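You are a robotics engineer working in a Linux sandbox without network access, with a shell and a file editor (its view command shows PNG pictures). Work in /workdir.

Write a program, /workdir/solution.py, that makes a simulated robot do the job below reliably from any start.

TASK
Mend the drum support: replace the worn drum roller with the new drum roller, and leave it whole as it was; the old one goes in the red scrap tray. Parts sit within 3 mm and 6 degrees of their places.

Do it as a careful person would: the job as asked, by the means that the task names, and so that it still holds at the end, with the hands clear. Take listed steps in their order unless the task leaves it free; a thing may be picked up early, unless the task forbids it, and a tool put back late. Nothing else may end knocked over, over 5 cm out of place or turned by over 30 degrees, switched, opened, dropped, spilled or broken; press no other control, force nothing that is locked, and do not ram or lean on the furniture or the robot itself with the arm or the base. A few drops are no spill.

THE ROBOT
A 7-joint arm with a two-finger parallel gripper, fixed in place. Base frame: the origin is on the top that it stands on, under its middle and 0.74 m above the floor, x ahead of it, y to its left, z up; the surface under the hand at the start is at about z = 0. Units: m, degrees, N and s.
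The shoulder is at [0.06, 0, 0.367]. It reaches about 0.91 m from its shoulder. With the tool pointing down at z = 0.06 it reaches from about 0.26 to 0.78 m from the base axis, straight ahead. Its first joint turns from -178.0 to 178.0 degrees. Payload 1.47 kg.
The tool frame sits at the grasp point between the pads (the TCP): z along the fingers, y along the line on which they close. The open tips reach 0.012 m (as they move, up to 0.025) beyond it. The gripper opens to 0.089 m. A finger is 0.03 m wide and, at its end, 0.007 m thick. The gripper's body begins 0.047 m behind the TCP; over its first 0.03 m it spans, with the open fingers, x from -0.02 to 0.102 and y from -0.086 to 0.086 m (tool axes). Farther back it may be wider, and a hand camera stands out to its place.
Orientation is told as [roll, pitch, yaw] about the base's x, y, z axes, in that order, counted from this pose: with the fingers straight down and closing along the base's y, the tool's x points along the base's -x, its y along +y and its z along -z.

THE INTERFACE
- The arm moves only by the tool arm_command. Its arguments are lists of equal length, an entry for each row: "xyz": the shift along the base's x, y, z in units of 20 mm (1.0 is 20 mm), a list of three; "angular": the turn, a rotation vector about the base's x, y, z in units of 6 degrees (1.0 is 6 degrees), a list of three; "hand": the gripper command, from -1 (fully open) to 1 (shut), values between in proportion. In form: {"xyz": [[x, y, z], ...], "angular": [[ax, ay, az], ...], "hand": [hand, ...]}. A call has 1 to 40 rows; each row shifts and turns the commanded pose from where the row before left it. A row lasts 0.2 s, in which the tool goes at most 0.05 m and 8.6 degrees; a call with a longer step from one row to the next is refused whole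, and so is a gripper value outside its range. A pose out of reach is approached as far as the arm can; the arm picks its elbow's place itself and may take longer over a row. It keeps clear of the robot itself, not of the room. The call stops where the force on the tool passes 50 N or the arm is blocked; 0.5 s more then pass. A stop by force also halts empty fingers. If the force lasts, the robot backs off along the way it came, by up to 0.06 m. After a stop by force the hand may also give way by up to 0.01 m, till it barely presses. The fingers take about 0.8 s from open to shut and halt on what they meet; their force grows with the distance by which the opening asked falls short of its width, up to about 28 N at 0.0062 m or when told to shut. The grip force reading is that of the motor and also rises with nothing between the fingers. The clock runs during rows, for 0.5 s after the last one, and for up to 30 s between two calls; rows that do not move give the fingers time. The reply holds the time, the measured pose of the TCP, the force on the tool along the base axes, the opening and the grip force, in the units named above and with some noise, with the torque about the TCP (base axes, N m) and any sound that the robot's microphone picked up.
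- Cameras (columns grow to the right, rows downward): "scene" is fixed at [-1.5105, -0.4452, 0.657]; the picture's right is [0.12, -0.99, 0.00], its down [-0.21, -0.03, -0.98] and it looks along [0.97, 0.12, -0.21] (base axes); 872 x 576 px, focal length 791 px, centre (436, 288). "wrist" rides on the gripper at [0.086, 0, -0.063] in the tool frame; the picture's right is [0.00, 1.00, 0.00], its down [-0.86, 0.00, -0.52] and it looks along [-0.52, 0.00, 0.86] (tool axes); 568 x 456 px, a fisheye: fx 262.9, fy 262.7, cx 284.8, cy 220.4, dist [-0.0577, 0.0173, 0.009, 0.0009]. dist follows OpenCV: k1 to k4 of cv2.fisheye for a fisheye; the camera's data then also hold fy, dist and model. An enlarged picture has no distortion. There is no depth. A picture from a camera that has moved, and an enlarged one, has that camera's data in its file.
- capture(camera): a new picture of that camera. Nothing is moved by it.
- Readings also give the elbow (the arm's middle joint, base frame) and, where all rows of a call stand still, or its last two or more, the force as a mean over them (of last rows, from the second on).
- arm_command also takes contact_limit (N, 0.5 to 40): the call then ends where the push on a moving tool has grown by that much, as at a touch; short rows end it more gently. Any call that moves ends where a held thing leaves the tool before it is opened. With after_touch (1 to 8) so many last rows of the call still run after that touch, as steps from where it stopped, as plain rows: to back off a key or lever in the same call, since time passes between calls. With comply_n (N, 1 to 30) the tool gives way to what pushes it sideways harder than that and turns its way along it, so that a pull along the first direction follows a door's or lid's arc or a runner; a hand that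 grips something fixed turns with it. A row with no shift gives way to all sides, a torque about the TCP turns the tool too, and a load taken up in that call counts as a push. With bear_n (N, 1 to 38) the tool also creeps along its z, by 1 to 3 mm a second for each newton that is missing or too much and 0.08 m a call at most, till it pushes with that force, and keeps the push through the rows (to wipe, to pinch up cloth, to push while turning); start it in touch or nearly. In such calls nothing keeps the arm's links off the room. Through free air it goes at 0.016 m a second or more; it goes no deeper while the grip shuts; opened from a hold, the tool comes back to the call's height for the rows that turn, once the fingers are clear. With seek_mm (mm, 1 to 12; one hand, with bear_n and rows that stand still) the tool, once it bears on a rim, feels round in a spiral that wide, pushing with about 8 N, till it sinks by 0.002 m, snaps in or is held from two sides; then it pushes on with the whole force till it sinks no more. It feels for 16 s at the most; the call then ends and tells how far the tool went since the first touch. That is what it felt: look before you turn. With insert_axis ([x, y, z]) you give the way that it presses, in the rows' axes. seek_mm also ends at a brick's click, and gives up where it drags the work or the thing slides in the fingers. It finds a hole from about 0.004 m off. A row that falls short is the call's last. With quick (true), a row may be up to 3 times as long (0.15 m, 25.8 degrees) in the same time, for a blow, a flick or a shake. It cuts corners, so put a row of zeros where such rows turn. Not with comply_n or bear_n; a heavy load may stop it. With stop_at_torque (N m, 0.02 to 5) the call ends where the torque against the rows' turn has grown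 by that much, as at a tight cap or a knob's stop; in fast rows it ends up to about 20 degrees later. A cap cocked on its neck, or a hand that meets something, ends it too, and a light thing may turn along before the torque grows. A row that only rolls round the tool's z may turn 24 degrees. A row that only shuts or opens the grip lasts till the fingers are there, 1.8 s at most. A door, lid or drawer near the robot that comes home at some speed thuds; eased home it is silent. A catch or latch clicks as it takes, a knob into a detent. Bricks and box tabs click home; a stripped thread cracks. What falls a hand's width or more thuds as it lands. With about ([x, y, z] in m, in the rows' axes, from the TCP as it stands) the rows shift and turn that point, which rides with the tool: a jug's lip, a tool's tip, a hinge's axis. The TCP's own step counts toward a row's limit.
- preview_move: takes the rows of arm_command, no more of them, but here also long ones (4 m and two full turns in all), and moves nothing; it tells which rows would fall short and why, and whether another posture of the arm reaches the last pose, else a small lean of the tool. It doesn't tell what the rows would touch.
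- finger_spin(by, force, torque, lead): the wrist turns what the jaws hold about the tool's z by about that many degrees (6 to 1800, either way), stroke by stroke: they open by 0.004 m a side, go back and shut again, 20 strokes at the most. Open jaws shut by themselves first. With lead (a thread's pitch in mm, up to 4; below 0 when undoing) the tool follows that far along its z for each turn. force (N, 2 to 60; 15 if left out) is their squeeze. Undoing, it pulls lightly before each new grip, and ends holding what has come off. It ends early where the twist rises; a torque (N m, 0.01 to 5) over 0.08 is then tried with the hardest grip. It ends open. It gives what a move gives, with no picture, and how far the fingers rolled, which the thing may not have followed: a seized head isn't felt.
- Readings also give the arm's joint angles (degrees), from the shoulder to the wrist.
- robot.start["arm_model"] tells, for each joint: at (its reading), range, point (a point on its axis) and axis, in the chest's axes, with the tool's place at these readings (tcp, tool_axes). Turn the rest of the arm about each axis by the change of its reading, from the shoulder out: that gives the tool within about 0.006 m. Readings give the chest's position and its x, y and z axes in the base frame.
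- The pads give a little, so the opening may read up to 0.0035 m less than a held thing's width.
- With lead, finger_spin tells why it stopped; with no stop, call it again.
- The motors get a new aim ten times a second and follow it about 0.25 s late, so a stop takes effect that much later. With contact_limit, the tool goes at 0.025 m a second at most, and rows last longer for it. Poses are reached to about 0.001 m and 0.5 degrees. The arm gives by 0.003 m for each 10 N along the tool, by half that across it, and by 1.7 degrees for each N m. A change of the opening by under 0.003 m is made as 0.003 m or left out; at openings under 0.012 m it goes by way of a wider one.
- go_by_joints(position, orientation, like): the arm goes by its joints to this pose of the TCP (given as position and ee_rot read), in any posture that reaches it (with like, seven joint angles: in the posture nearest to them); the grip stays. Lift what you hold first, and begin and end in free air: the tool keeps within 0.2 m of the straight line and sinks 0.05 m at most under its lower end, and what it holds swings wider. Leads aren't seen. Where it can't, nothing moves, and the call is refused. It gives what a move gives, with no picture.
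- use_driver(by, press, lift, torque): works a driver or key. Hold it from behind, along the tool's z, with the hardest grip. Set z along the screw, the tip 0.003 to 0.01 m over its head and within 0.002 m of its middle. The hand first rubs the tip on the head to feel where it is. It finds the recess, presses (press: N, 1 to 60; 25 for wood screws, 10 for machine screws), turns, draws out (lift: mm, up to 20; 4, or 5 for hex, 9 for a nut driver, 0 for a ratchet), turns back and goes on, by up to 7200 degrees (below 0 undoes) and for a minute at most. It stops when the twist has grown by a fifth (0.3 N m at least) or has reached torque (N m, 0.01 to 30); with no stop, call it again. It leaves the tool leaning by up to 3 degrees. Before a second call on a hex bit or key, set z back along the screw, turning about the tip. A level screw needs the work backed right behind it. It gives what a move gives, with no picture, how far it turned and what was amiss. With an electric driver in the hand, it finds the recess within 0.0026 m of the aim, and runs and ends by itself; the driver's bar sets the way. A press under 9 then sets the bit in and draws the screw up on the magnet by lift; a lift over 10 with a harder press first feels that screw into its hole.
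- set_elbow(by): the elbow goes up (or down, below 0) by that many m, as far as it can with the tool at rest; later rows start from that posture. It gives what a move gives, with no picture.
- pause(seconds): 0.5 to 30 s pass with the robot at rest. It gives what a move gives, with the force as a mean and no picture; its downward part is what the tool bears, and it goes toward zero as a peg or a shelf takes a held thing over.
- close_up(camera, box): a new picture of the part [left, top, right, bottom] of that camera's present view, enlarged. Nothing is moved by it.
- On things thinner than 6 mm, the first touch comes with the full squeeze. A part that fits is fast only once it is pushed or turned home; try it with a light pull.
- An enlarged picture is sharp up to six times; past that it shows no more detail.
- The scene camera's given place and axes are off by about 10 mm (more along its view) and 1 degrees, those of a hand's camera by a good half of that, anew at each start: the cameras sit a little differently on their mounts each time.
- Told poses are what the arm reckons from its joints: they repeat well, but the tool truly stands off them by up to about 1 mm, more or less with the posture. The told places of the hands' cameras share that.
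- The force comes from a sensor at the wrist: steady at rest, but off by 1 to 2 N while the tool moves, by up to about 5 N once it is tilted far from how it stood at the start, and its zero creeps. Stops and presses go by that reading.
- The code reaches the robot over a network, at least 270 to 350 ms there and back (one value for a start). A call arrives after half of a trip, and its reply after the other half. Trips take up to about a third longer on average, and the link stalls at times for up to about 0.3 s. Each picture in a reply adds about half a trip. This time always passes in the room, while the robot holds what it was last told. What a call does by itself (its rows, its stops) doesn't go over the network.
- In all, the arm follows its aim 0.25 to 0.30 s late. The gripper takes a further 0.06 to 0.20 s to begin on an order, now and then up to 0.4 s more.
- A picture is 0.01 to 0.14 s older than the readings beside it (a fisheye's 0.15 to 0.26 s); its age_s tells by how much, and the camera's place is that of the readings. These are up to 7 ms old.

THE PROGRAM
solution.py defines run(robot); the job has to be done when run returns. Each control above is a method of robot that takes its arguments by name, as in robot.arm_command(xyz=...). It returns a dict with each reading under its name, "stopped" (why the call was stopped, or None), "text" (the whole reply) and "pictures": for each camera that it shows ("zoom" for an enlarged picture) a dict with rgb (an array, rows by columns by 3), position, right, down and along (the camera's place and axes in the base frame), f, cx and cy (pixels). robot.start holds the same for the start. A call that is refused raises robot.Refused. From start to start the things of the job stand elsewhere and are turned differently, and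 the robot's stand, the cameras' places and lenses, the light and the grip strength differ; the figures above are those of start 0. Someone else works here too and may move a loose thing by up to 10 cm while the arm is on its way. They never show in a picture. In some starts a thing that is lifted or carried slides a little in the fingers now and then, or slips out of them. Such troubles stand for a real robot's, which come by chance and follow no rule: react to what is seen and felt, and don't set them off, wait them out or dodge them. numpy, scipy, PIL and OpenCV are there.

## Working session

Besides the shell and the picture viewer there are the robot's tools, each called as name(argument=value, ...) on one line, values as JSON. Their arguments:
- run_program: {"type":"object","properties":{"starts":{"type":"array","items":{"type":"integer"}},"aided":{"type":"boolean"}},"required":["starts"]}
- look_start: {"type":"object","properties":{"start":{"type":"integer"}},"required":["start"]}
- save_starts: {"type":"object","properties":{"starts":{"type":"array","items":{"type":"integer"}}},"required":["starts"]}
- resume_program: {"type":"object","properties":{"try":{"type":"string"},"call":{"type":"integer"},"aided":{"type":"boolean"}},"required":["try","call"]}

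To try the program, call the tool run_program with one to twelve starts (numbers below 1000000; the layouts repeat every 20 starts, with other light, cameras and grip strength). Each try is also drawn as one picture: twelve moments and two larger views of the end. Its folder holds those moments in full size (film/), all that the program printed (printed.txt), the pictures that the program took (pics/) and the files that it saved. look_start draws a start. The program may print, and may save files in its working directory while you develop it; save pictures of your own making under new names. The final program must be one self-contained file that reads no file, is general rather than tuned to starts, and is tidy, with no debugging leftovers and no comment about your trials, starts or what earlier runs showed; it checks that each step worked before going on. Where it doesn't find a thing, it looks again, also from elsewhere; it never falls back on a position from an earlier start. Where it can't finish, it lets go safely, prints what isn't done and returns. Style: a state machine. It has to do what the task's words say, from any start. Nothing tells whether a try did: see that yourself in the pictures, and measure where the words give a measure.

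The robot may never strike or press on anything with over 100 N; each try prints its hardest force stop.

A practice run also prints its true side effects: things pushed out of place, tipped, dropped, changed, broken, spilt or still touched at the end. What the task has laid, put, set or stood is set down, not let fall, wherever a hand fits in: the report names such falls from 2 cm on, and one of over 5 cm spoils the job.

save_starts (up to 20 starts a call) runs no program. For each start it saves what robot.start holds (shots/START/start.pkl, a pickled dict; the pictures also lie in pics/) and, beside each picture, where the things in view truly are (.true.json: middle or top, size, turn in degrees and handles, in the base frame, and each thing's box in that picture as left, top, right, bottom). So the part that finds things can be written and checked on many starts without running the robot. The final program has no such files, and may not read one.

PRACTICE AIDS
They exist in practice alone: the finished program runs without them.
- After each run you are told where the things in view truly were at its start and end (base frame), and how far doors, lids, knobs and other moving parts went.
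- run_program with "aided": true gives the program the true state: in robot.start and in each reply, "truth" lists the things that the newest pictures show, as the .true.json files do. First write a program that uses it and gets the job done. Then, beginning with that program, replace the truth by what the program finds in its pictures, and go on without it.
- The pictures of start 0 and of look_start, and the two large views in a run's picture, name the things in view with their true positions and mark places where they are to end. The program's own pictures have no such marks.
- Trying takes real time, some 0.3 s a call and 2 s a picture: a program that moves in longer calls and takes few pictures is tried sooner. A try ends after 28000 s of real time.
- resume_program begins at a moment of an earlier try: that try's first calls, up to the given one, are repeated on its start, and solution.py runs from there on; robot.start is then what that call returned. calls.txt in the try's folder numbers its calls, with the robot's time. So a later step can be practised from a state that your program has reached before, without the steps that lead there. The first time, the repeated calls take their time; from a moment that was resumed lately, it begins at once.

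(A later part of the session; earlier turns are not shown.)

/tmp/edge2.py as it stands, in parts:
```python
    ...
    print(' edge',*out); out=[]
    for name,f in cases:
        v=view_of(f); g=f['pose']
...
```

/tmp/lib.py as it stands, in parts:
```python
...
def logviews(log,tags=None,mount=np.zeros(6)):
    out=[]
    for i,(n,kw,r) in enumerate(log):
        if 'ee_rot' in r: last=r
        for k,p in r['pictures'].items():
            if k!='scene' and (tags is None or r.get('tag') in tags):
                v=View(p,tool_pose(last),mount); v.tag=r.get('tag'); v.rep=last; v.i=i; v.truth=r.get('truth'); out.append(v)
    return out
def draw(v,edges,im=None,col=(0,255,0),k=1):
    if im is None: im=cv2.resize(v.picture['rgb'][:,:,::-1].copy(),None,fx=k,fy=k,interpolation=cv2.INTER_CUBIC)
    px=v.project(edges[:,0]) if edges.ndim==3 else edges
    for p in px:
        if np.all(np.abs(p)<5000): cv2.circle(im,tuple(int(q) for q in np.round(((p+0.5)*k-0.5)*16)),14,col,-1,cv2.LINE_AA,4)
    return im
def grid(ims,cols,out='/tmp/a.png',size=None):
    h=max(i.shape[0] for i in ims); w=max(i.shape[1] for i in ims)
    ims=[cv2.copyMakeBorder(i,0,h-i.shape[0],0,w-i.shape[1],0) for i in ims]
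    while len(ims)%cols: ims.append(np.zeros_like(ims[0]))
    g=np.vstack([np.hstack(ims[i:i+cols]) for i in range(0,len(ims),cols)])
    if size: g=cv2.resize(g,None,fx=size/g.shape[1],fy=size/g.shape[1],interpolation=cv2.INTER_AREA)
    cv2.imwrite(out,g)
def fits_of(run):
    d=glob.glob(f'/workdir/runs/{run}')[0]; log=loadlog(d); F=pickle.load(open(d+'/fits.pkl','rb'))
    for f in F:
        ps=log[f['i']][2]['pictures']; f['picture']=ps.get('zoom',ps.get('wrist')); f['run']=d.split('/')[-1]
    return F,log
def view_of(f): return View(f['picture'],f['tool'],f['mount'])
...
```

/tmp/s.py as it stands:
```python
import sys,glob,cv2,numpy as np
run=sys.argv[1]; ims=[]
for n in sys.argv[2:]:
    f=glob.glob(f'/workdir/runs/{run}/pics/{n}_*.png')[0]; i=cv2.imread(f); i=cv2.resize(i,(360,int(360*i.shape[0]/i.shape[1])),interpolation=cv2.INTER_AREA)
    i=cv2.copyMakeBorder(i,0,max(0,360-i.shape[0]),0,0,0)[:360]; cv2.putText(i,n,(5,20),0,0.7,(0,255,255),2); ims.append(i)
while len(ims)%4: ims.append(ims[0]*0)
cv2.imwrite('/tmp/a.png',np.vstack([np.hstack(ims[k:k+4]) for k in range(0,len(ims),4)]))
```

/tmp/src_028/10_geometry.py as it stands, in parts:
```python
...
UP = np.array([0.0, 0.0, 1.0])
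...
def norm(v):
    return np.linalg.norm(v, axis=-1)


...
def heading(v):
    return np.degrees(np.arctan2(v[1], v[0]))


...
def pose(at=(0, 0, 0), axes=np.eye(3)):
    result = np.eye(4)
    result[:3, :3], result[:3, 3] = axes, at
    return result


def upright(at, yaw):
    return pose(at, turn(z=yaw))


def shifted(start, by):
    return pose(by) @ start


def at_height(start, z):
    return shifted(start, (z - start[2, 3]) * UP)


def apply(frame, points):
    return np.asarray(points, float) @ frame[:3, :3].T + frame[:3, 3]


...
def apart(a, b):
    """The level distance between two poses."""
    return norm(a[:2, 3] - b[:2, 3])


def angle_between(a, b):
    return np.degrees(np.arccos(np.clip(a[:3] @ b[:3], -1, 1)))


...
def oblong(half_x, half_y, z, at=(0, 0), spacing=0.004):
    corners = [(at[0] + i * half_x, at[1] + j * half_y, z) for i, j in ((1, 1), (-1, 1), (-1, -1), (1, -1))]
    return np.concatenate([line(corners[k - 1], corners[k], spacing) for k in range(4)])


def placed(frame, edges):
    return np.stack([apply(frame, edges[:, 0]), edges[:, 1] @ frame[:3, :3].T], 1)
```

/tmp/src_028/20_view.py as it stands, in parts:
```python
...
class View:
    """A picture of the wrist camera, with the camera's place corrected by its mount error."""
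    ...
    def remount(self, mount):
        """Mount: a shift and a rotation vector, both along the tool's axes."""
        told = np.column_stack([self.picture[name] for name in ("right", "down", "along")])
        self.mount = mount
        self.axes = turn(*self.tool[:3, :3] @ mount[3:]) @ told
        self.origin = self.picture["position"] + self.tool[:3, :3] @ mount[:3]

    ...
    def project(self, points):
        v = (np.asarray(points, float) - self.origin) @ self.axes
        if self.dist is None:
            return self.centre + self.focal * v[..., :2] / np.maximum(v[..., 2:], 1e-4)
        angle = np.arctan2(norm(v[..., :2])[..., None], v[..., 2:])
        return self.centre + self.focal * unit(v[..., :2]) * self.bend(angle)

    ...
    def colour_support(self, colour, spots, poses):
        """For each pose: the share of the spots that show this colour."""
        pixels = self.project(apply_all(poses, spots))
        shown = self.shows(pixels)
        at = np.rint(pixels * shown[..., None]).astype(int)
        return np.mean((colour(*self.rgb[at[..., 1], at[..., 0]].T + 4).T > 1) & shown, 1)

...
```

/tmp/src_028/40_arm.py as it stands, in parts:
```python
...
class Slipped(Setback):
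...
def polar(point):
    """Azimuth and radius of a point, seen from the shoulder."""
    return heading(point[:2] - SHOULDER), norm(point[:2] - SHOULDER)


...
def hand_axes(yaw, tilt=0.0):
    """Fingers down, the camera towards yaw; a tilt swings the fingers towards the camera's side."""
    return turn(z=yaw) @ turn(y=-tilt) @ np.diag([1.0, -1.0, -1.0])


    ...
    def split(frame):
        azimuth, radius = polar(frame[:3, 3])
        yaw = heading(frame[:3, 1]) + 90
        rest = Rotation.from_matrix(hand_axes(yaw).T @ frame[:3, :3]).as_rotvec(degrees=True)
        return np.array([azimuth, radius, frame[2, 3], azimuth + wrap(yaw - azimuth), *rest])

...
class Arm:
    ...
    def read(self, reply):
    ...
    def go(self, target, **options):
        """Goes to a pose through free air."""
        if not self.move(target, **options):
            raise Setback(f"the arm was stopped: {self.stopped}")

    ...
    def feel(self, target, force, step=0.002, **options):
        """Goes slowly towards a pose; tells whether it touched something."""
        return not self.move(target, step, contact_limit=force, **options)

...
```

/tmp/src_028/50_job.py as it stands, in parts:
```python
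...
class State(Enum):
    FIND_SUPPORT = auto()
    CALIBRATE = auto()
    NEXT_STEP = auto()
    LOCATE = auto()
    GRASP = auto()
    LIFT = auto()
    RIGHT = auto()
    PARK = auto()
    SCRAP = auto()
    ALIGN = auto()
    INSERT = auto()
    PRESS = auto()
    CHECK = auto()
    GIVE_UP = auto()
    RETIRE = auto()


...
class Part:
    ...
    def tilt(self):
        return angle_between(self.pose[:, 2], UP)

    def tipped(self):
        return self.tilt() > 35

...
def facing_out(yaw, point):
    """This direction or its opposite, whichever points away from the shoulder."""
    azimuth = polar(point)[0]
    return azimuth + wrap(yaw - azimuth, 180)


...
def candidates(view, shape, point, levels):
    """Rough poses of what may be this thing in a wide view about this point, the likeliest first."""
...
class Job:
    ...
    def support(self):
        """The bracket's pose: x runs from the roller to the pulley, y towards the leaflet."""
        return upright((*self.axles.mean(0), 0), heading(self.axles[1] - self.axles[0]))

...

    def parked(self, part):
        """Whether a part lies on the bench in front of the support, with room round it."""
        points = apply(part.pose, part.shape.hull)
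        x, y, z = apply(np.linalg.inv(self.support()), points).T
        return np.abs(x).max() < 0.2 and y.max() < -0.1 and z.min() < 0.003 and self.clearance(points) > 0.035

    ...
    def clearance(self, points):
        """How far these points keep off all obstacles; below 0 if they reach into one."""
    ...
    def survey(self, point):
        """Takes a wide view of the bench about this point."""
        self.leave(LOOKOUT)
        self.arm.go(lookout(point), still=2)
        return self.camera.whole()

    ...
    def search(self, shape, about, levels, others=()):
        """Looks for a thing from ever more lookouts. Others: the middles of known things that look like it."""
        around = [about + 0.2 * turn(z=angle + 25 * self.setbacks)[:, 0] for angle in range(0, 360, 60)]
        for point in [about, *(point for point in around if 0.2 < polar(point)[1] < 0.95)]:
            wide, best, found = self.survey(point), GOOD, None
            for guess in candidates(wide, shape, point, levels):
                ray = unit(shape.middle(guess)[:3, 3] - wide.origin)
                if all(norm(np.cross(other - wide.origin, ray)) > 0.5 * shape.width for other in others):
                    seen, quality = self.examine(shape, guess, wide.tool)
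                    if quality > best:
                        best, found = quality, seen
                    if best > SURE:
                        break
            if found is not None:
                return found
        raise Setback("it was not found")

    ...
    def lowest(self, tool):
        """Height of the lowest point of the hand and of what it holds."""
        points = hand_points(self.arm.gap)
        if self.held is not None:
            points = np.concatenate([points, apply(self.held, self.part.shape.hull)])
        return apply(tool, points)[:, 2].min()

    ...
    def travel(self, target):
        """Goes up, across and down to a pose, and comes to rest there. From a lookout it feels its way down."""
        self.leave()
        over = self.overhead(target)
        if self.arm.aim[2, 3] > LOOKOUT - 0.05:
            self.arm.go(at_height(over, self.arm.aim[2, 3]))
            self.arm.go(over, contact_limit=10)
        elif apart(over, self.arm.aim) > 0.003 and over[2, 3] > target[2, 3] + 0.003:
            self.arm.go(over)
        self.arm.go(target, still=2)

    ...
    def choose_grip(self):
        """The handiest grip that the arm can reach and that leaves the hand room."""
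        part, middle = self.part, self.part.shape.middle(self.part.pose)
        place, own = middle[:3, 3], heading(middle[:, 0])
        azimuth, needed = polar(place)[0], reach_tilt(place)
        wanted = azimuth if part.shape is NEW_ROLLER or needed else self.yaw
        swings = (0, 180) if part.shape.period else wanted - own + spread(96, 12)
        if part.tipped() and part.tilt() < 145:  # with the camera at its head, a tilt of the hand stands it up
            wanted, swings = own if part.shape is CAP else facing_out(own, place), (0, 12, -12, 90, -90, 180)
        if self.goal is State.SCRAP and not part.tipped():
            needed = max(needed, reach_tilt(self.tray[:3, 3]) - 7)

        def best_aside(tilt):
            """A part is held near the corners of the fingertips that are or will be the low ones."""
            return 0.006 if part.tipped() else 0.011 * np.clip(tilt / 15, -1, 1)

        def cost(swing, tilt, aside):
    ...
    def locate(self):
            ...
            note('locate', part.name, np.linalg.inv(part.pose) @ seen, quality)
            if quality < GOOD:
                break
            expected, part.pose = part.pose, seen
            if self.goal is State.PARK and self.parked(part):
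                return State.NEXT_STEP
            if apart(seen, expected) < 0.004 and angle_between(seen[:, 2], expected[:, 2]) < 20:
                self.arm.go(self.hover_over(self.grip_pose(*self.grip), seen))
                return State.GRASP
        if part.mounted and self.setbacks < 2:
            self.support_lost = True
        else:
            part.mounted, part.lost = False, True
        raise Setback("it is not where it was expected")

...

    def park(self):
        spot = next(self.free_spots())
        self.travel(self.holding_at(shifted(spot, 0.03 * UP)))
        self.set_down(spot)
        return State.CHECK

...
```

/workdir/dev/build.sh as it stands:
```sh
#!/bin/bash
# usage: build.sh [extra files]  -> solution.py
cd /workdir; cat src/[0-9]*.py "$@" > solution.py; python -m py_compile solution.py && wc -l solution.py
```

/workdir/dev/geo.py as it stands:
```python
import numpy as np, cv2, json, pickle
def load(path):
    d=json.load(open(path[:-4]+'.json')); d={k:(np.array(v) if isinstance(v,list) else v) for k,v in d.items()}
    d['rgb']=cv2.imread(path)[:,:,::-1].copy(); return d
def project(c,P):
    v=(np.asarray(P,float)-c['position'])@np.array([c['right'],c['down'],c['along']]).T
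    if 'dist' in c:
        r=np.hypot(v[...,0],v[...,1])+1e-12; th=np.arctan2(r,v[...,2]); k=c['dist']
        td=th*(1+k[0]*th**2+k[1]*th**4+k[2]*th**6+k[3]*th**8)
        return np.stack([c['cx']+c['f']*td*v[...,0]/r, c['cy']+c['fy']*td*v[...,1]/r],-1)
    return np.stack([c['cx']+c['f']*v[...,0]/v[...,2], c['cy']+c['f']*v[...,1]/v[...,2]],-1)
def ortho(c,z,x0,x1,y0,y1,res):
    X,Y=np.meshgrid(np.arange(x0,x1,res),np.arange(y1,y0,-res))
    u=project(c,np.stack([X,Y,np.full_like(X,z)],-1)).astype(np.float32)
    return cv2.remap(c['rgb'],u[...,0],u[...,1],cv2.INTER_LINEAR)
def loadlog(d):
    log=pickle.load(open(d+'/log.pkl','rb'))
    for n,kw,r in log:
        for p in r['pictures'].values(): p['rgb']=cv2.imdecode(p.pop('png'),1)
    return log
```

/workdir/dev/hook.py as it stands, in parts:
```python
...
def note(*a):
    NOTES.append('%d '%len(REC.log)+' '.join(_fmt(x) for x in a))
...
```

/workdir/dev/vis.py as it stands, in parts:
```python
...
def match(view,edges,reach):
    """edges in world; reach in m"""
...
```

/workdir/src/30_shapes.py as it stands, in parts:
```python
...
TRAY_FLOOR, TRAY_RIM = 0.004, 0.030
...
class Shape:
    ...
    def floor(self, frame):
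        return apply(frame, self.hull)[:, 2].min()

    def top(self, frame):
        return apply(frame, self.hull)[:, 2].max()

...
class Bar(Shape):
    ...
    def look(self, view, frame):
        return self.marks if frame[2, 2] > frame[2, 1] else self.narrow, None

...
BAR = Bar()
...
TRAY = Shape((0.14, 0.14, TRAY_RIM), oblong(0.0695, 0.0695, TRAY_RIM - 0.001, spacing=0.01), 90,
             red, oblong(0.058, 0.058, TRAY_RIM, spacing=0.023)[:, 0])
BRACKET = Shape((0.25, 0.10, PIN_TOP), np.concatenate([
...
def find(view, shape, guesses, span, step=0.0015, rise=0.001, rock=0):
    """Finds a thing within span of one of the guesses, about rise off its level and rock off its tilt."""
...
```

View /tmp/a.png

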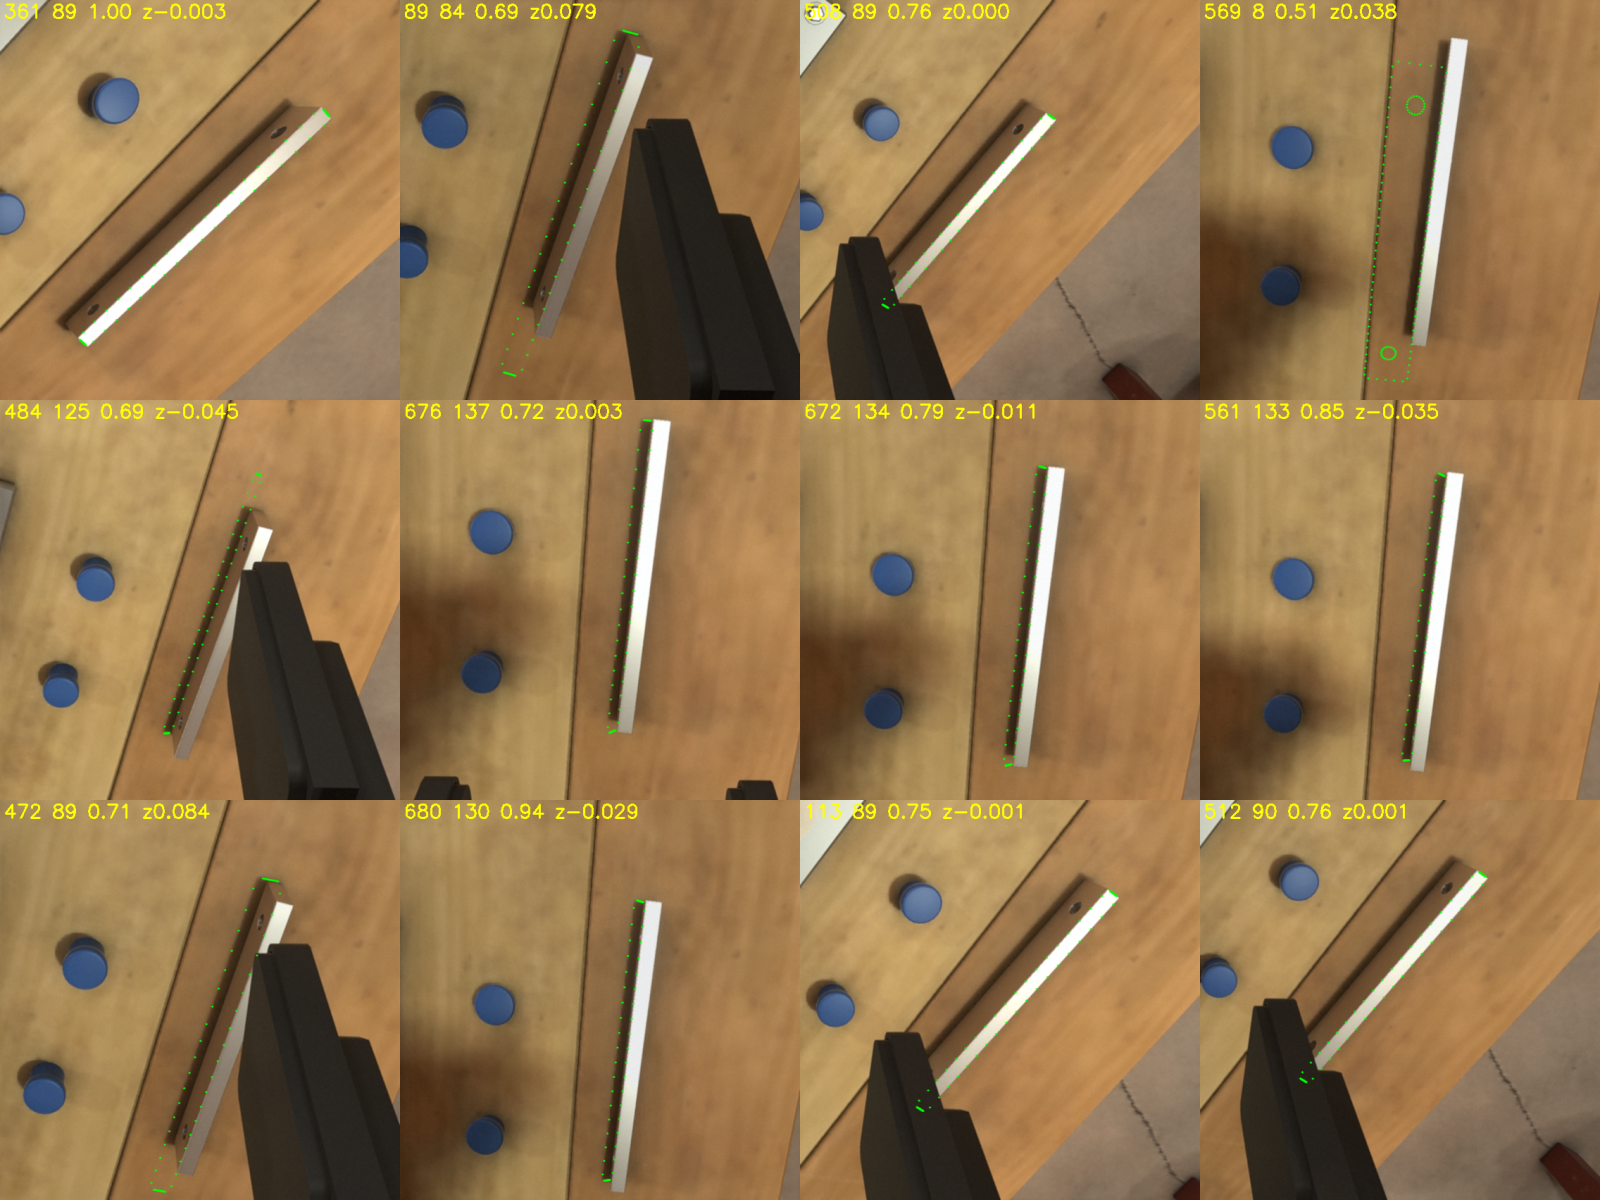

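```bash
cd /workdir; python - <<'E'
def sub(p,old,new):
    s=open(p).read(); assert s.count(old)==1,(old,s.count(old)); open(p,'w').write(s.replace(old,new))
p='src/30_shapes.py'
sub(p,"return self.marks if frame[2, 2] > frame[2, 1] else self.narrow, None","return self.narrow if angle_between(frame[:, 1], UP) < 18 else self.marks, None")
p='src/50_job.py'
sub(p,"    RIGHT = auto()\n","    RIGHT = auto()\n    LAY_FLAT = auto()\n")
sub(p,'''    def parked(self, part):''','''    def on_leaflet(self, frame):
        x, y, _ = apply(np.linalg.inv(self.support()), frame[:3, 3])
        return abs(x) < 0.25 and y > 0.2

    def parked(self, part):''')
sub(p,'''                if all(norm(np.cross(other - wide.origin, ray)) > 0.5 * shape.width for other in others):
''','''                known = any(norm(np.cross(other - wide.origin, ray)) < 0.5 * shape.width for other in others)
                if not known and not self.on_leaflet(guess):
''')
sub(p,'''            self.arm.go(over, contact_limit=10)
''','''            self.arm.go(over, contact_limit=10)
            self.arm.go(target, contact_limit=10)
''')
sub(p,"        if part.tipped() and part.tilt() < 145:  # with the camera at its head, a tilt of the hand stands it up\n",
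"        if 35 < part.tilt() < 145 and part is not self.bar:  # with the camera at its head, a tilt stands it up\n")
sub(p,'''                return State.GRASP
''','''                return State.LAY_FLAT if part is self.bar and part.tipped() else State.GRASP
''')
sub(p,'''    def park(self):''','''    def lay_flat(self):
        """Tips the bar off its edge with one finger, towards the side that has more room."""
        part, middle = self.part, BAR.middle(self.part.pose)
        side = max((-1, 1), key=lambda side: self.clearance(apply(middle @ pose((0, side * 0.03, 0)), BAR.marks[:, 0])))
        beside = shifted(self.arm.aim, (BAR.top(part.pose) - 0.008 - self.lowest(self.arm.aim)) * UP)
        if not self.arm.feel(beside, 6, 0.004):
            self.arm.feel(shifted(beside, side * (self.arm.gap / 2 + 0.009) * middle[:3, 1]), 6)
        note('flat', side, self.arm.stopped)
        part.pose = at_height(middle @ pose((0, side * 0.019, 0)), BAR.floor(part.pose))
        self.setbacks += 1
        return State.LOCATE

    def park(self):''')
E
sed -i 's/for ns,ne in .*/for ns,ne in ((19,15),):/; s/for name,f in cases:/for name,f in [c for c in cases if not c[0].endswith("start9")]:/' /tmp/edge2.py; python /tmp/edge2.py; dev/build.sh dev/hook.py
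```

```text
256
19 15
 edge 90:1.00 90:1.00 89:1.00 93:0.90 100:0.75
 changed | 0
1413 solution.py
```

run_program(starts=[79,84])

```text
start 79: the program ran to its end; ended at 416 s after 255 calls; force stops 0; side effects: none; picture: runs/029_start79/film.png
truly, at the start (base frame, m): support bracket middle [0.487, 0.229, 0.037], turned 17.0 degrees; new drum roller middle [0.12, 0.234, 0.016], turned 2.0 degrees; idler pulley middle [0.559, 0.251, 0.028], turned 17.0 degrees; keeper bar middle [0.487, 0.229, 0.057], turned 17.0 degrees; axle cap middle [0.415, 0.207, 0.073], turned 17.0 degrees; axle cap middle [0.559, 0.251, 0.073], turned 17.0 degrees; worn drum roller middle [0.415, 0.207, 0.028], turned 17.0 degrees; red scrap tray top [0.71, 0.265, 0.004], turned 0.0 degrees; drum support leaflet middle [0.433, 0.554, 0.133], turned 5.0 degrees; spares tray middle [0.168, 0.296, 0.007], turned 2.0 degrees
truly, at the end (base frame, m): support bracket middle [0.487, 0.229, 0.037], turned 17.0 degrees; new drum roller middle [0.415, 0.207, 0.028], turned -57.0 degrees; idler pulley middle [0.558, 0.251, 0.028], turned 17.0 degrees; keeper bar middle [0.487, 0.229, 0.057], turned 17.0 degrees; axle cap middle [0.415, 0.207, 0.074], turned 18.0 degrees; axle cap middle [0.558, 0.251, 0.073], turned 17.0 degrees; worn drum roller middle [0.689, 0.257, 0.016], turned 23.0 degrees; spares tray middle [0.168, 0.296, 0.007], turned 2.0 degrees; drum support leaflet middle [0.433, 0.554, 0.133], turned 5.0 degrees; scrap tray middle [0.71, 0.265, 0.015], turned 0.0 degrees
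truly, parts that move: brown mailing carton right bottom flap turns from 90 (shut) to 0 (open) degrees: -0 at the start, -0 to -0 on the way, -0 at the end; brown mailing carton back wall turns from 90 (shut) to 0 (open) degrees: 178 at the start, 178 to 178 on the way, 178 at the end; brown mailing carton back top flap turns from 90 (shut) to 0 (open) degrees: 0 at the start, 0 to 0 on the way, 0 at the end; brown mailing carton back bottom flap turns from 90 (shut) to 0 (open) degrees: 0 at the start, 0 to 0 on the way, 0 at the end; brown mailing carton left top flap turns from 90 (shut) to 0 (open) degrees: 0 at the start, 0 to 0 on the way, 0 at the end; brown mailing carton left wall turns from 90 (shut) to 0 (open) degrees: 2 at the start, 2 to 2 on the way, 2 at the end; brown mailing carton front bottom flap turns from 90 (shut) to 0 (open) degrees: 0 at the start, 0 to 0 on the way, 0 at the end
The roller is replaced.

start 84: the program ran to its end; ended at 406 s after 247 calls; force stops 0; side effects: none; picture: runs/029_start84/film.png
truly, at the start (base frame, m): support bracket middle [0.457, 0.272, 0.037], turned -135.0 degrees; new drum roller middle [0.684, 0.484, 0.016], turned -137.0 degrees; idler pulley middle [0.404, 0.22, 0.028], turned -135.0 degrees; keeper bar middle [0.457, 0.272, 0.057], turned -135.0 degrees; axle cap middle [0.511, 0.325, 0.073], turned -135.0 degrees; axle cap middle [0.404, 0.22, 0.073], turned -135.0 degrees; worn drum roller middle [0.511, 0.325, 0.028], turned -135.0 degrees; red scrap tray top [0.253, 0.023, 0.004], turned -116.0 degrees; drum support leaflet middle [0.703, 0.068, 0.133], turned -134.0 degrees
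truly, at the end (base frame, m): support bracket middle [0.456, 0.272, 0.037], turned -135.0 degrees; new drum roller middle [0.51, 0.324, 0.028], turned -131.0 degrees; idler pulley middle [0.403, 0.219, 0.028], turned -135.0 degrees; keeper bar middle [0.457, 0.272, 0.057], turned -135.0 degrees; axle cap middle [0.509, 0.325, 0.073], turned -135.0 degrees; axle cap middle [0.403, 0.219, 0.073], turned -135.0 degrees; worn drum roller middle [0.274, 0.025, 0.016], turned -172.0 degrees; spares tray middle [0.688, 0.406, 0.007], turned -137.0 degrees; drum support leaflet middle [0.703, 0.068, 0.133], turned -134.0 degrees
truly, parts that move: brown mailing carton back wall turns from 90 (shut) to 0 (open) degrees: 178 at the start, 178 to 178 on the way, 178 at the end; brown mailing carton right bottom flap turns from 90 (shut) to 0 (open) degrees: -0 at the start, -0 to -0 on the way, -0 at the end; brown mailing carton back top flap turns from 90 (shut) to 0 (open) degrees: 0 at the start, 0 to 0 on the way, 0 at the end; brown mailing carton back bottom flap turns from 90 (shut) to 0 (open) degrees: 0 at the start, 0 to 0 on the way, 0 at the end; brown mailing carton front bottom flap turns from 90 (shut) to 0 (open) degrees: 0 at the start, 0 to 0 on the way, 0 at the end; brown mailing carton left wall turns from 90 (shut) to 0 (open) degrees: 2 at the start, 2 to 2 on the way, 2 at the end; brown mailing carton left top flap turns from 90 (shut) to 0 (open) degrees: 0 at the start, 0 to 0 on the way, 0 at the end
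The roller is replaced.
```

```bash
cd /workdir; ls dev; diff -r /tmp/src_028 src | head -70; grep -E ' cal | tones | pin | tray |!!' runs/029_start79/notes.txt | cut -c1-170; echo; grep -E 'first|second|tray|insert|wiggle|!!' runs/029_start84/notes.txt | cut -c1-170; sed -n '180,188p' runs/028_start79/calls.txt
```

```text
base.py
build.sh
exp_drop.py
exp_fast.py
exp_insert.py
exp_pull.py
exp_reach.py
exp_sink.py
fake_slip.py
final.sh
geo.py
hook.py
rec.py
sheet.py
vis.py
diff -r /tmp/src_028/30_shapes.py src/30_shapes.py
111a112,131
> class Bar(Shape):
>     """The keeper bar. It lies flat or stands on a long edge, and is known by the face that is uppermost."""
> 
>     def __init__(self):
>         broad = [oblong(0.095, 0.0139, 0.0097, spacing=0.005), *(ring(0.0046, 0.010, (x, 0), 20) for x in AXLES)]
>         super().__init__((0.190, 0.028, 0.010), np.concatenate(broad), 180)
>         sides = [line((-0.095, 0.0137, z), (0.095, 0.0137, z), 0.01) for z in (0.0001, 0.0099)]
>         ends = [line((x, 0.0137, 0.002), (x, 0.0137, 0.008), 0.0004) for x in (-0.095, 0.095)]
>         self.narrow = np.concatenate(sides + ends)
> 
>     def look(self, view, frame):
>         return self.narrow if angle_between(frame[:, 1], UP) < 18 else self.marks, None
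> 
>     def middle(self, frame):
>         return upright(apply(frame, self.height / 2 * UP), heading(frame[:, 0]))
> 
>     def attitudes(self, frame, step=None):
>         return [self.middle(frame) @ pose(axes=turn(x=roll)) @ pose(-self.height / 2 * UP) for roll in (0, 90)]
> 
> 
124,125c144
< BAR = Shape((0.190, 0.028, 0.010), np.concatenate([oblong(0.095, 0.0139, 0.0097, spacing=0.005),
<                                                    *(ring(0.0046, 0.010, (x, 0), 20) for x in AXLES)]), 180)
---
> BAR = Bar()
diff -r /tmp/src_028/50_job.py src/50_job.py
19a20
>     LAY_FLAT = auto()
178a180,183
>     def on_leaflet(self, frame):
>         x, y, _ = apply(np.linalg.inv(self.support()), frame[:3, 3])
>         return abs(x) < 0.25 and y > 0.2
> 
250c255,256
<                 if all(norm(np.cross(other - wide.origin, ray)) > 0.5 * shape.width for other in others):
---
>                 known = any(norm(np.cross(other - wide.origin, ray)) < 0.5 * shape.width for other in others)
>                 if not known and not self.on_leaflet(guess):
361a368
>             self.arm.go(target, contact_limit=10)
388c395
<         if part.tipped() and part.tilt() < 145:  # with the camera at its head, a tilt of the hand stands it up
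---
>         if 35 < part.tilt() < 145 and part is not self.bar:  # with the camera at its head, a tilt stands it up
540c547
<                 return State.GRASP
---
>                 return State.LAY_FLAT if part is self.bar and part.tipped() else State.GRASP
600a608,619
>         self.setbacks += 1
>         return State.LOCATE
> 
>     def lay_flat(self):
>         """Tips the bar off its edge with one finger, towards the side that has more room."""
>         part, middle = self.part, BAR.middle(self.part.pose)
>         side = max((-1, 1), key=lambda side: self.clearance(apply(middle @ pose((0, side * 0.03, 0)), BAR.marks[:, 0])))
>         beside = shifted(self.arm.aim, (BAR.top(part.pose) - 0.008 - self.lowest(self.arm.aim)) * UP)
>         if not self.arm.feel(beside, 6, 0.004):
>             self.arm.feel(shifted(beside, side * (self.arm.gap / 2 + 0.009) * middle[:3, 1]), 6)
>         note('flat', side, self.arm.stopped)
>         part.pose = at_height(middle @ pose((0, side * 0.019, 0)), BAR.floor(part.pose))
13 cal [0.0018, -0.0042, -0.0018, -0.074, 0.1467, -0.2092] [[0.5593, 0.2509], [0.4154, 0.2081]] 0.0001219 [1.0, 0.9452, 0.8628, 0.9034, 0.8504, 0.9987, 0.9706, 0.9487]
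13 cal [0.0018, -0.0042, -0.0018, -0.0656, 0.15, -0.1911] [[0.5593, 0.2509], [0.4154, 0.2082]] 0.0001204 [1.0, 0.9314, 0.8767, 0.9029, 0.836, 0.9988, 0.9697, 0.9487]
13 cal [0.0018, -0.0042, -0.0018, -0.0649, 0.151, -0.1941] [[0.5593, 0.2509], [0.4154, 0.2082]] 0.00012 [1.0, 0.9314, 0.8765, 0.9043, 0.836, 0.9986, 0.9697, 0.9487]
13 tones [0.9663, 1.1336]
107 tray 0 [2.3, -0.5, -1.5] [0.0, 0.0, -0.5] 0.6985
136 pin new roller [-0.1, -2.0, 0.0] [0.0, 0.0, 0.0] 0.8513
173 pin spacer [0.6, 0.9, 0.4] [0.0, 0.0, 0.0] 0.9267
195 pin keeper bar [0.2, 0.1, 0.3] [0.0, 0.0, 0.0] 0.8915
197 pin keeper bar [0.1, 0.3, 0.3] [0.0, 0.0, 0.0] 0.9072
219 pin cap of the pulley's axle [-0.3, -0.0, 0.4] [0.0, 0.0, 0.0] 0.8957
244 pin cap of the roller's axle [-0.4, -0.3, 0.3] [0.0, 0.0, 0.0] 0.8989
255 !! The roller is replaced.

89 first 0.14 [0.2524, 0.0242, 0.0158] 0.5908 0.7748
91 second 0.14 [0.2517, 0.0221, 0.0104] 0.7186 0.8846 -0.005804
104 tray 0 [-1.5, 2.1, 1.1] [0.0, 0.0, 0.0] 0.4609
117 first 0.058 [0.6845, 0.4851, 0.0144] 1.054 0.8179
119 second 0.058 [0.6862, 0.4874, 0.0152] 1.623 0.767 0.002863
139 insert new roller True 0.03448 [-0.0001, 0.0009] [-0.2, -0.2, -0.2]
140 wiggle new roller 0.03068 [0.0001, 0.0005] [-0.1, 0.0, -0.2]
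164 insert spacer True 0.01183 [0.0, 0.0004] [-0.1, 0.1, 0.6]
165 wiggle spacer 0.008533 [0.0001, 0.0005] [-1.0, 1.7, 0.8]
188 insert keeper bar True 0.0205 [0.0002, 0.0006] [-0.8, 0.3, -0.2]
189 wiggle keeper bar 0.0168 [-0.0005, 0.0003] [-1.9, 1.4, -0.2]
210 insert cap of the pulley's axle True 0.01088 [0.0002, -0.0006] [-0.3, 0.3, 0.3]
213 wiggle cap of the pulley's axle 0.008087 [-0.0005, 0.0002] [-3.7, 1.9, 1.7]
238 insert cap of the roller's axle True 0.01004 [-0.0001, 0.0002] [-0.6, -0.2, 0.4]
240 wiggle cap of the roller's axle 0.002242 [-0.0004, 0.0003] [-2.8, -1.8, 1.5]
247 !! The roller is replaced.
180 300.0 s arm_command
181 301.4 s arm_command
182 303.1 s arm_command
183 304.7 s arm_command
184 306.9 s arm_command
185 308.8 s arm_command
186 309.1 s capture
187 314.0 s close_up
188 314.7 s close_up
```

```bash
cd /workdir; ls runs/028_start84/pics | grep png | tr '\n' ' '
```

```text
000_scene.png 000_wrist.png 005_wrist.png 007_zoom.png 010_zoom.png 013_zoom.png 015_zoom.png 020_zoom.png 030_zoom.png 036_zoom.png 042_zoom.png 052_zoom.png 059_zoom.png 065_zoom.png 068_zoom.png 078_zoom.png 084_zoom.png 090_zoom.png 093_zoom.png 103_zoom.png 109_zoom.png 114_wrist.png 115_zoom.png 118_zoom.png 124_zoom.png 127_zoom.png 136_zoom.png 139_wrist.png 140_zoom.png 142_zoom.png 145_zoom.png 146_zoom.png 151_zoom.png 154_wrist.png 155_zoom.png 158_zoom.png 160_zoom.png 161_zoom.png 166_zoom.png 169_wrist.png 170_zoom.png 172_zoom.png 175_zoom.png 176_zoom.png 181_zoom.png 184_wrist.png 185_zoom.png 187_zoom.png 189_zoom.png 190_zoom.png 195_zoom.png 197_zoom.png 200_zoom.png 202_zoom.png 207_zoom.png 213_wrist.png 214_zoom.png 216_zoom.png 222_zoom.png 229_zoom.png 231_zoom.png 240_zoom.png 247_zoom.png 254_zoom.png 256_zoom.png 273_zoom.png 278_zoom.png 283_zoom.png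 291_zoom.png 293_zoom.png 304_zoom.png 309_zoom.png 316_zoom.png 318_zoom.png 321_zoom.png 329_zoom.png 334_zoom.png 342_zoom.png 344_zoom.png 363_zoom.png 370_zoom.png 372_zoom.png 
```

```bash
cd /workdir; python /tmp/s.py 028_start84 115 118 136 140 146 151 166 181 195 197 200 202
```

```text
(no output)
```

View /tmp/a.png

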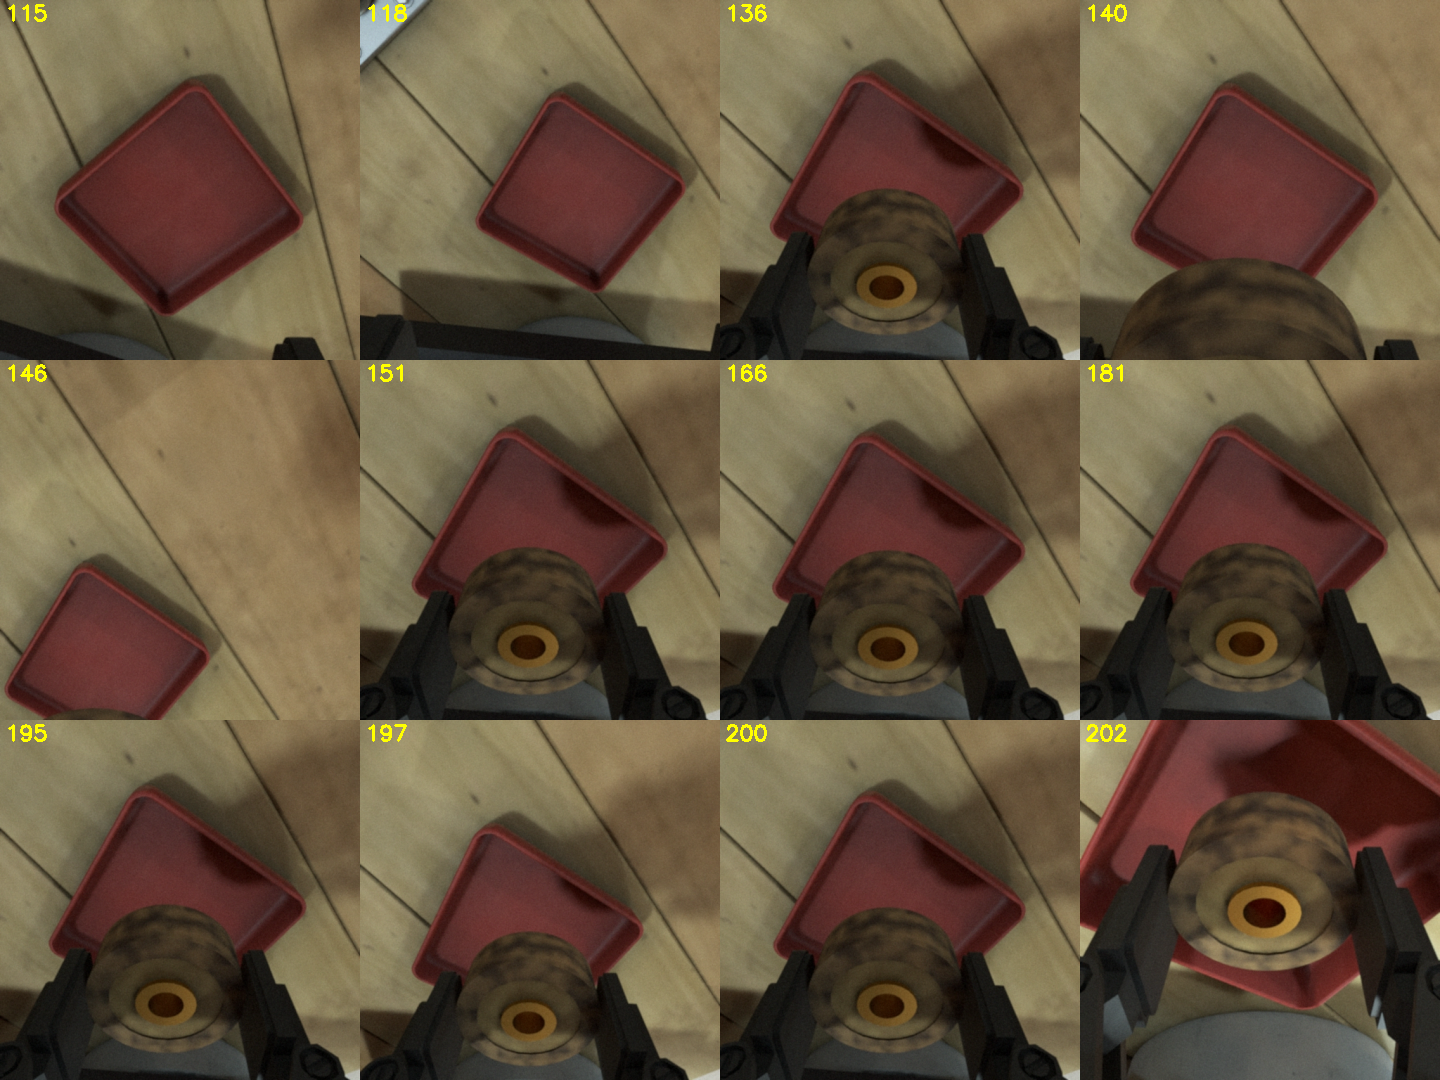

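```bash
cd /workdir; cat > /tmp/tr.py <<'E'
exec(open('/tmp/lib.py').read())
import json,re
cal=[l for l in open('/workdir/runs/029_start84/notes.txt') if ' cal ' in l][-1]; mount=np.array(eval(re.match(r'\d+ cal (\[.*?\])',cal)[1]))
def pv(n):
    f=glob.glob(f'/workdir/runs/028_start84/pics/{n}_*.png')[0]; p=json.load(open(f[:-4]+'.json')); p={k:(np.array(v) if isinstance(v,list) else v) for k,v in p.items()}
    p['rgb']=cv2.imread(f)[:,:,::-1].copy(); return View(p,pose(axes=hand_axes(polar(p['position'])[0])),mount)
g=upright((0.253,0.023,0),-116); ims=[]
for n in (136,151,166,181,195,197,200):
    v=pv(n); s,q=find(v,TRAY,[g],0.02,0.002,0.0005)
    print(n,((s-g)[:3,3]*1000).round(1),round(q,2),v.colour_support(red,TRAY.spots,s[None]))
    im=draw(v,placed(s,TRAY.marks),k=1); im=draw(v,v.project(apply(s,TRAY.spots)),im,(255,255,0)); ims.append(im)
grid(ims[:4],4,size=1800)
E
python /tmp/tr.py; grep -h ' tray 0' runs/02[4-9]_start*/notes.txt | awk '{print $NF}' | sort | tr '\n' ' '
```

```text
136 [-1.8  2.4 -2.2] 0.53 [0.6]
151 [11.3 -8.   0.1] 0.33 [0.65]
166 [13.  -9.   1.4] 0.38 [0.4]
181 [ 2.4 -2.9 -1.4] 0.29 [0.55]
195 [-0.7  1.4  1. ] 0.45 [0.5]
197 [-3.  -0.  -2.5] 0.52 [0.55]
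200 [11.2 -7.6 -2.9] 0.38 [0.6]
0.3247 0.3695 0.4262 0.4609 0.512 0.5154 0.5234 0.5257 0.5824 0.584 0.5928 0.6021 0.6093 0.6095 0.6119 0.6142 0.616 0.6248 0.6273 0.6516 0.6943 0.6985 0.7147 
```

View /tmp/a.png

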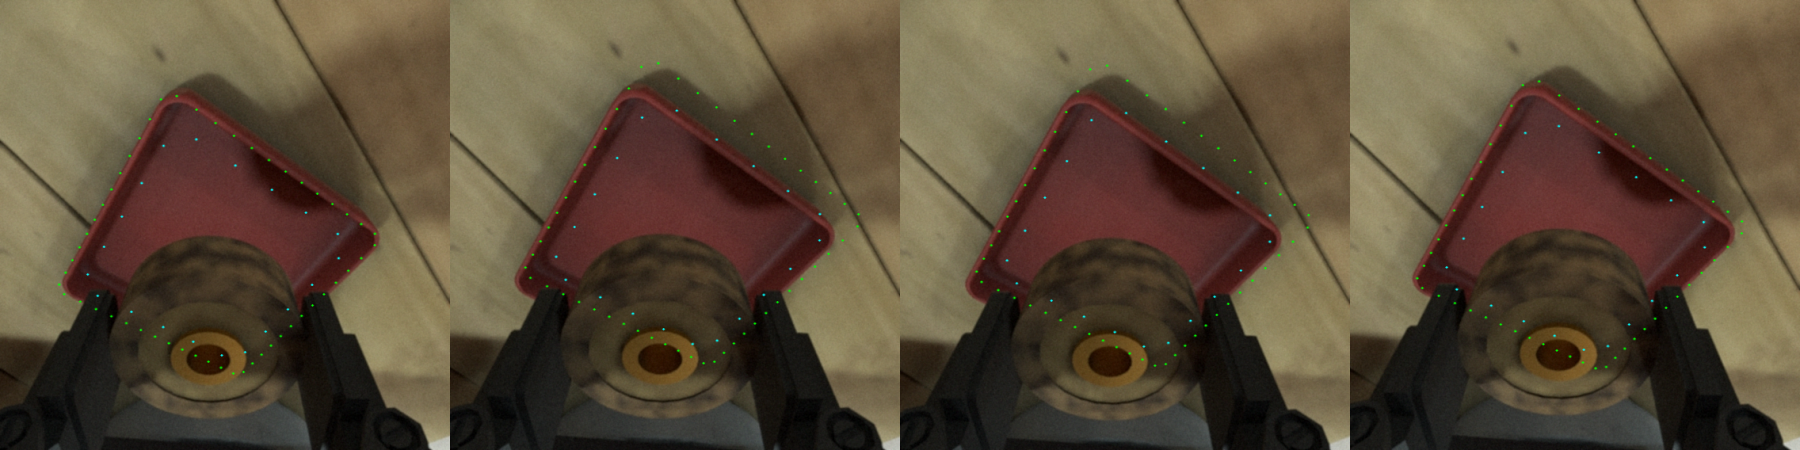

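```bash
cd /workdir; cat > /tmp/tr2.py <<'E'
exec(open('/tmp/tr.py').read().split('g=upright')[0])
g=upright((0.253,0.023,0),-116); V=[pv(n) for n in (136,151,166,181,195,197,200)]
cases=[]; wides=[]
for d in sorted(glob.glob('/workdir/runs/02[3-9]_start*')):
    try: F,log=fits_of(d.split('/')[-1])
    except Exception as e: continue
    ex=[f for f in F if f['shape']=='TRAY' and 'examine' in f['by']]
    if not ex: continue
    best=max(ex,key=lambda f:f['q']); T=at_height(TRAY.middle(best['pose']),0)
    cases+=[(view_of(f),T) for f in F if f['shape']=='TRAY' and 'scrap' in f['by'] and 'examine' not in f['by']][:1]
    i=max(k for k in range(best['i']) if log[k][0]=='capture')
    wides.append((logviews(log[:i+1],mount=best['mount'])[-1],T))
print(len(cases))
for h in (0.058,0.063,0.066):
    TRAY.spots=oblong(h,h,TRAY_RIM,spacing=0.016)[:,0] if h>0.06 else oblong(h,h,TRAY_RIM,spacing=0.023)[:,0]
    r=[find(v,TRAY,[g],0.02,0.002,0.0005) for v in V]; print(h,[round(apart(s,g)*1000) for s,q in r])
    r=[(find(v,TRAY,[T],0.02,0.002,0.0005),T) for v,T in cases]; print('  off',sorted(round(apart(s,T)*1000) for (s,q),T in r)[-8:],'q',sorted(round(q,2) for (s,q),T in r)[:6])
    print('  wide',sorted(round(1000*apart(next(candidates(v,TRAY,T[:3,3]+[0.031,-0.022,0],(0,))),T)) for v,T in wides[::3])[-6:])
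E
python /tmp/tr2.py
```

```text
29
0.058 [3, 14, 16, 4, 2, 3, 13]
  off [4, 4, 5, 5, 5, 6, 8, 8] q [np.float64(0.32), np.float64(0.34), np.float64(0.37), np.float64(0.43), np.float64(0.46), np.float64(0.46)]
  wide [2, 4, 7, 11, 11, 13]
0.063 [3, 2, 3, 4, 3, 3, 3]
  off [4, 4, 4, 4, 5, 5, 5, 8] q [np.float64(0.34), np.float64(0.34), np.float64(0.37), np.float64(0.43), np.float64(0.46), np.float64(0.47)]
  wide [2, 4, 7, 11, 11, 13]
0.066 [3, 2, 3, 4, 2, 1, 2]
  off [4, 4, 4, 5, 5, 5, 6, 7] q [np.float64(0.33), np.float64(0.34), np.float64(0.37), np.float64(0.4), np.float64(0.43), np.float64(0.44)]
  wide [2, 2, 7, 7, 8, 11]
```

```bash
cd /workdir; sed -i 's/oblong(0.058, 0.058, TRAY_RIM, spacing=0.023)/oblong(0.065, 0.065, TRAY_RIM, spacing=0.016)/' src/30_shapes.py; grep -n "0.065, 0.065" src/30_shapes.py
cat > dev/resume_bar.py <<'E'

# ---- development: go on after the bar has been dropped
_Job=Job
class Job(_Job):
    def __init__(s,robot):
        rep=robot.capture(camera='wrist'); robot.start=dict(robot.start,pictures=rep['pictures'])
        _Job.__init__(s,robot)
    def find_support(s):
        s.camera.first.remount(np.array([0.0018,-0.0042,-0.0018,-0.0649,0.151,-0.1941]))
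        s.axles=np.array([[0.4154,0.2075],[0.5585,0.2509]]); sup=s.support(); s.yaw=facing_out(heading(sup[:,0]),sup[:3,3])
        s.bench=s.survey(sup[:3,3]); s.tray=upright((0.71,0.263,0),0)
        a,b,bar,sp,worn,new=s.parts
        for p,at in ((a,(0.448,0.092,0)),(b,(0.594,0.136,0)),(bar,(0.544,0.043,0)),(worn,(0.689,0.255,0.004))): p.pose=upright(at,17); p.mounted=False
        new.mounted,new.lost,bar.lost=True,False,True
        for _ in range(7): s.steps.popleft()
        return State.NEXT_STEP
E
dev/build.sh dev/hook.py dev/resume_bar.py
```

```text
147:             red, oblong(0.065, 0.065, TRAY_RIM, spacing=0.016)[:, 0])
1429 solution.py
```

resume_program(try="028_start79", call=183)

```text
start 79: the program ran to its end; ended at 458 s after 93 calls; force stops 0; side effects: none; picture: runs/030_start79/film.png
truly, at the start (base frame, m): support bracket middle [0.487, 0.229, 0.037], turned 17.0 degrees; new drum roller middle [0.12, 0.234, 0.016], turned 2.0 degrees; idler pulley middle [0.559, 0.251, 0.028], turned 17.0 degrees; keeper bar middle [0.487, 0.229, 0.057], turned 17.0 degrees; axle cap middle [0.415, 0.207, 0.073], turned 17.0 degrees; axle cap middle [0.559, 0.251, 0.073], turned 17.0 degrees; worn drum roller middle [0.415, 0.207, 0.028], turned 17.0 degrees; red scrap tray top [0.71, 0.265, 0.004], turned 0.0 degrees; drum support leaflet middle [0.433, 0.554, 0.133], turned 5.0 degrees; spares tray middle [0.168, 0.296, 0.007], turned 2.0 degrees
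truly, at the end (base frame, m): support bracket middle [0.487, 0.229, 0.037], turned 17.0 degrees; new drum roller middle [0.415, 0.208, 0.028], turned -60.0 degrees; idler pulley middle [0.558, 0.251, 0.028], turned 17.0 degrees; keeper bar middle [0.486, 0.228, 0.057], turned 17.0 degrees; axle cap middle [0.415, 0.207, 0.073], turned 19.0 degrees; axle cap middle [0.558, 0.251, 0.073], turned 15.0 degrees; worn drum roller middle [0.689, 0.257, 0.016], turned 23.0 degrees; spares tray middle [0.167, 0.296, 0.007], turned 2.0 degrees; drum support leaflet middle [0.433, 0.554, 0.133], turned 5.0 degrees; scrap tray middle [0.71, 0.265, 0.015], turned 0.0 degrees
truly, parts that move: brown mailing carton right bottom flap turns from 90 (shut) to 0 (open) degrees: -0 at the start, -0 to -0 on the way, -0 at the end; brown mailing carton back wall turns from 90 (shut) to 0 (open) degrees: 178 at the start, 178 to 178 on the way, 178 at the end; brown mailing carton back top flap turns from 90 (shut) to 0 (open) degrees: 0 at the start, 0 to 0 on the way, 0 at the end; brown mailing carton back bottom flap turns from 90 (shut) to 0 (open) degrees: 0 at the start, 0 to 0 on the way, 0 at the end; brown mailing carton front bottom flap turns from 90 (shut) to 0 (open) degrees: 0 at the start, 0 to 0 on the way, 0 at the end; brown mailing carton left top flap turns from 90 (shut) to 0 (open) degrees: 0 at the start, 0 to 0 on the way, 0 at the end; brown mailing carton left wall turns from 90 (shut) to 0 (open) degrees: 2 at the start, 2 to 2 on the way, 2 at the end; brown mailing carton left bottom flap turns from 90 (shut) to 0 (open) degrees: 0 at the start, 0 to 0 on the way, 0 at the end
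The roller is replaced.
```

```bash
cd /workdir; head -14 runs/030_start79/notes.txt | cut -c1-200; python /tmp/s.py 030_start79 $(ls runs/030_start79/pics | grep -E 'zoom.png' | head -8 | cut -c1-3)
```

```text
9 first 0.028 [0.5448, 0.0354, 0.0171] 91.11 1
11 second 0.028 [0.5458, 0.0369, 0.0154] 98.64 0.9149 -0.001149
12 grip keeper bar (0, np.float64(0.0), 0.006) 0.099
17 locate keeper bar [-0.7, 1.0, -0.4] [0.0, 0.3, -0.0] 0.8199
20 flat -1 None
22 grip keeper bar (0, np.float64(0.0), np.float64(0.0)) 0.09134
26 locate keeper bar [-0.2, -3.1, -0.1] [0.0, 0.0, -0.1] 0.8466
29 grasp keeper bar 0.0281 [-0.8, -0.3, 2.5]
30 tug keeper bar [0.2, 0.0, -1.2] 0
33 pin keeper bar [0.6, -0.1, 0.2] [0.0, 0.0, 0.0] 0.903
35 pin keeper bar [0.7, 0.1, 0.2] [0.0, 0.0, 0.0] 0.8111
37 gauge keeper bar [0.1, 0.6, -2.0] [0.2, 0.2, -0.4] 0.873 0.873 0.8889
40 insert keeper bar True -0.0001275 [-0.0009, 0.0002] [0.2, 0.8, -0.4]
43 check keeper bar [-1.0, 0.5, -0.3] [0.0, 0.0, -0.1] 0.7249
```

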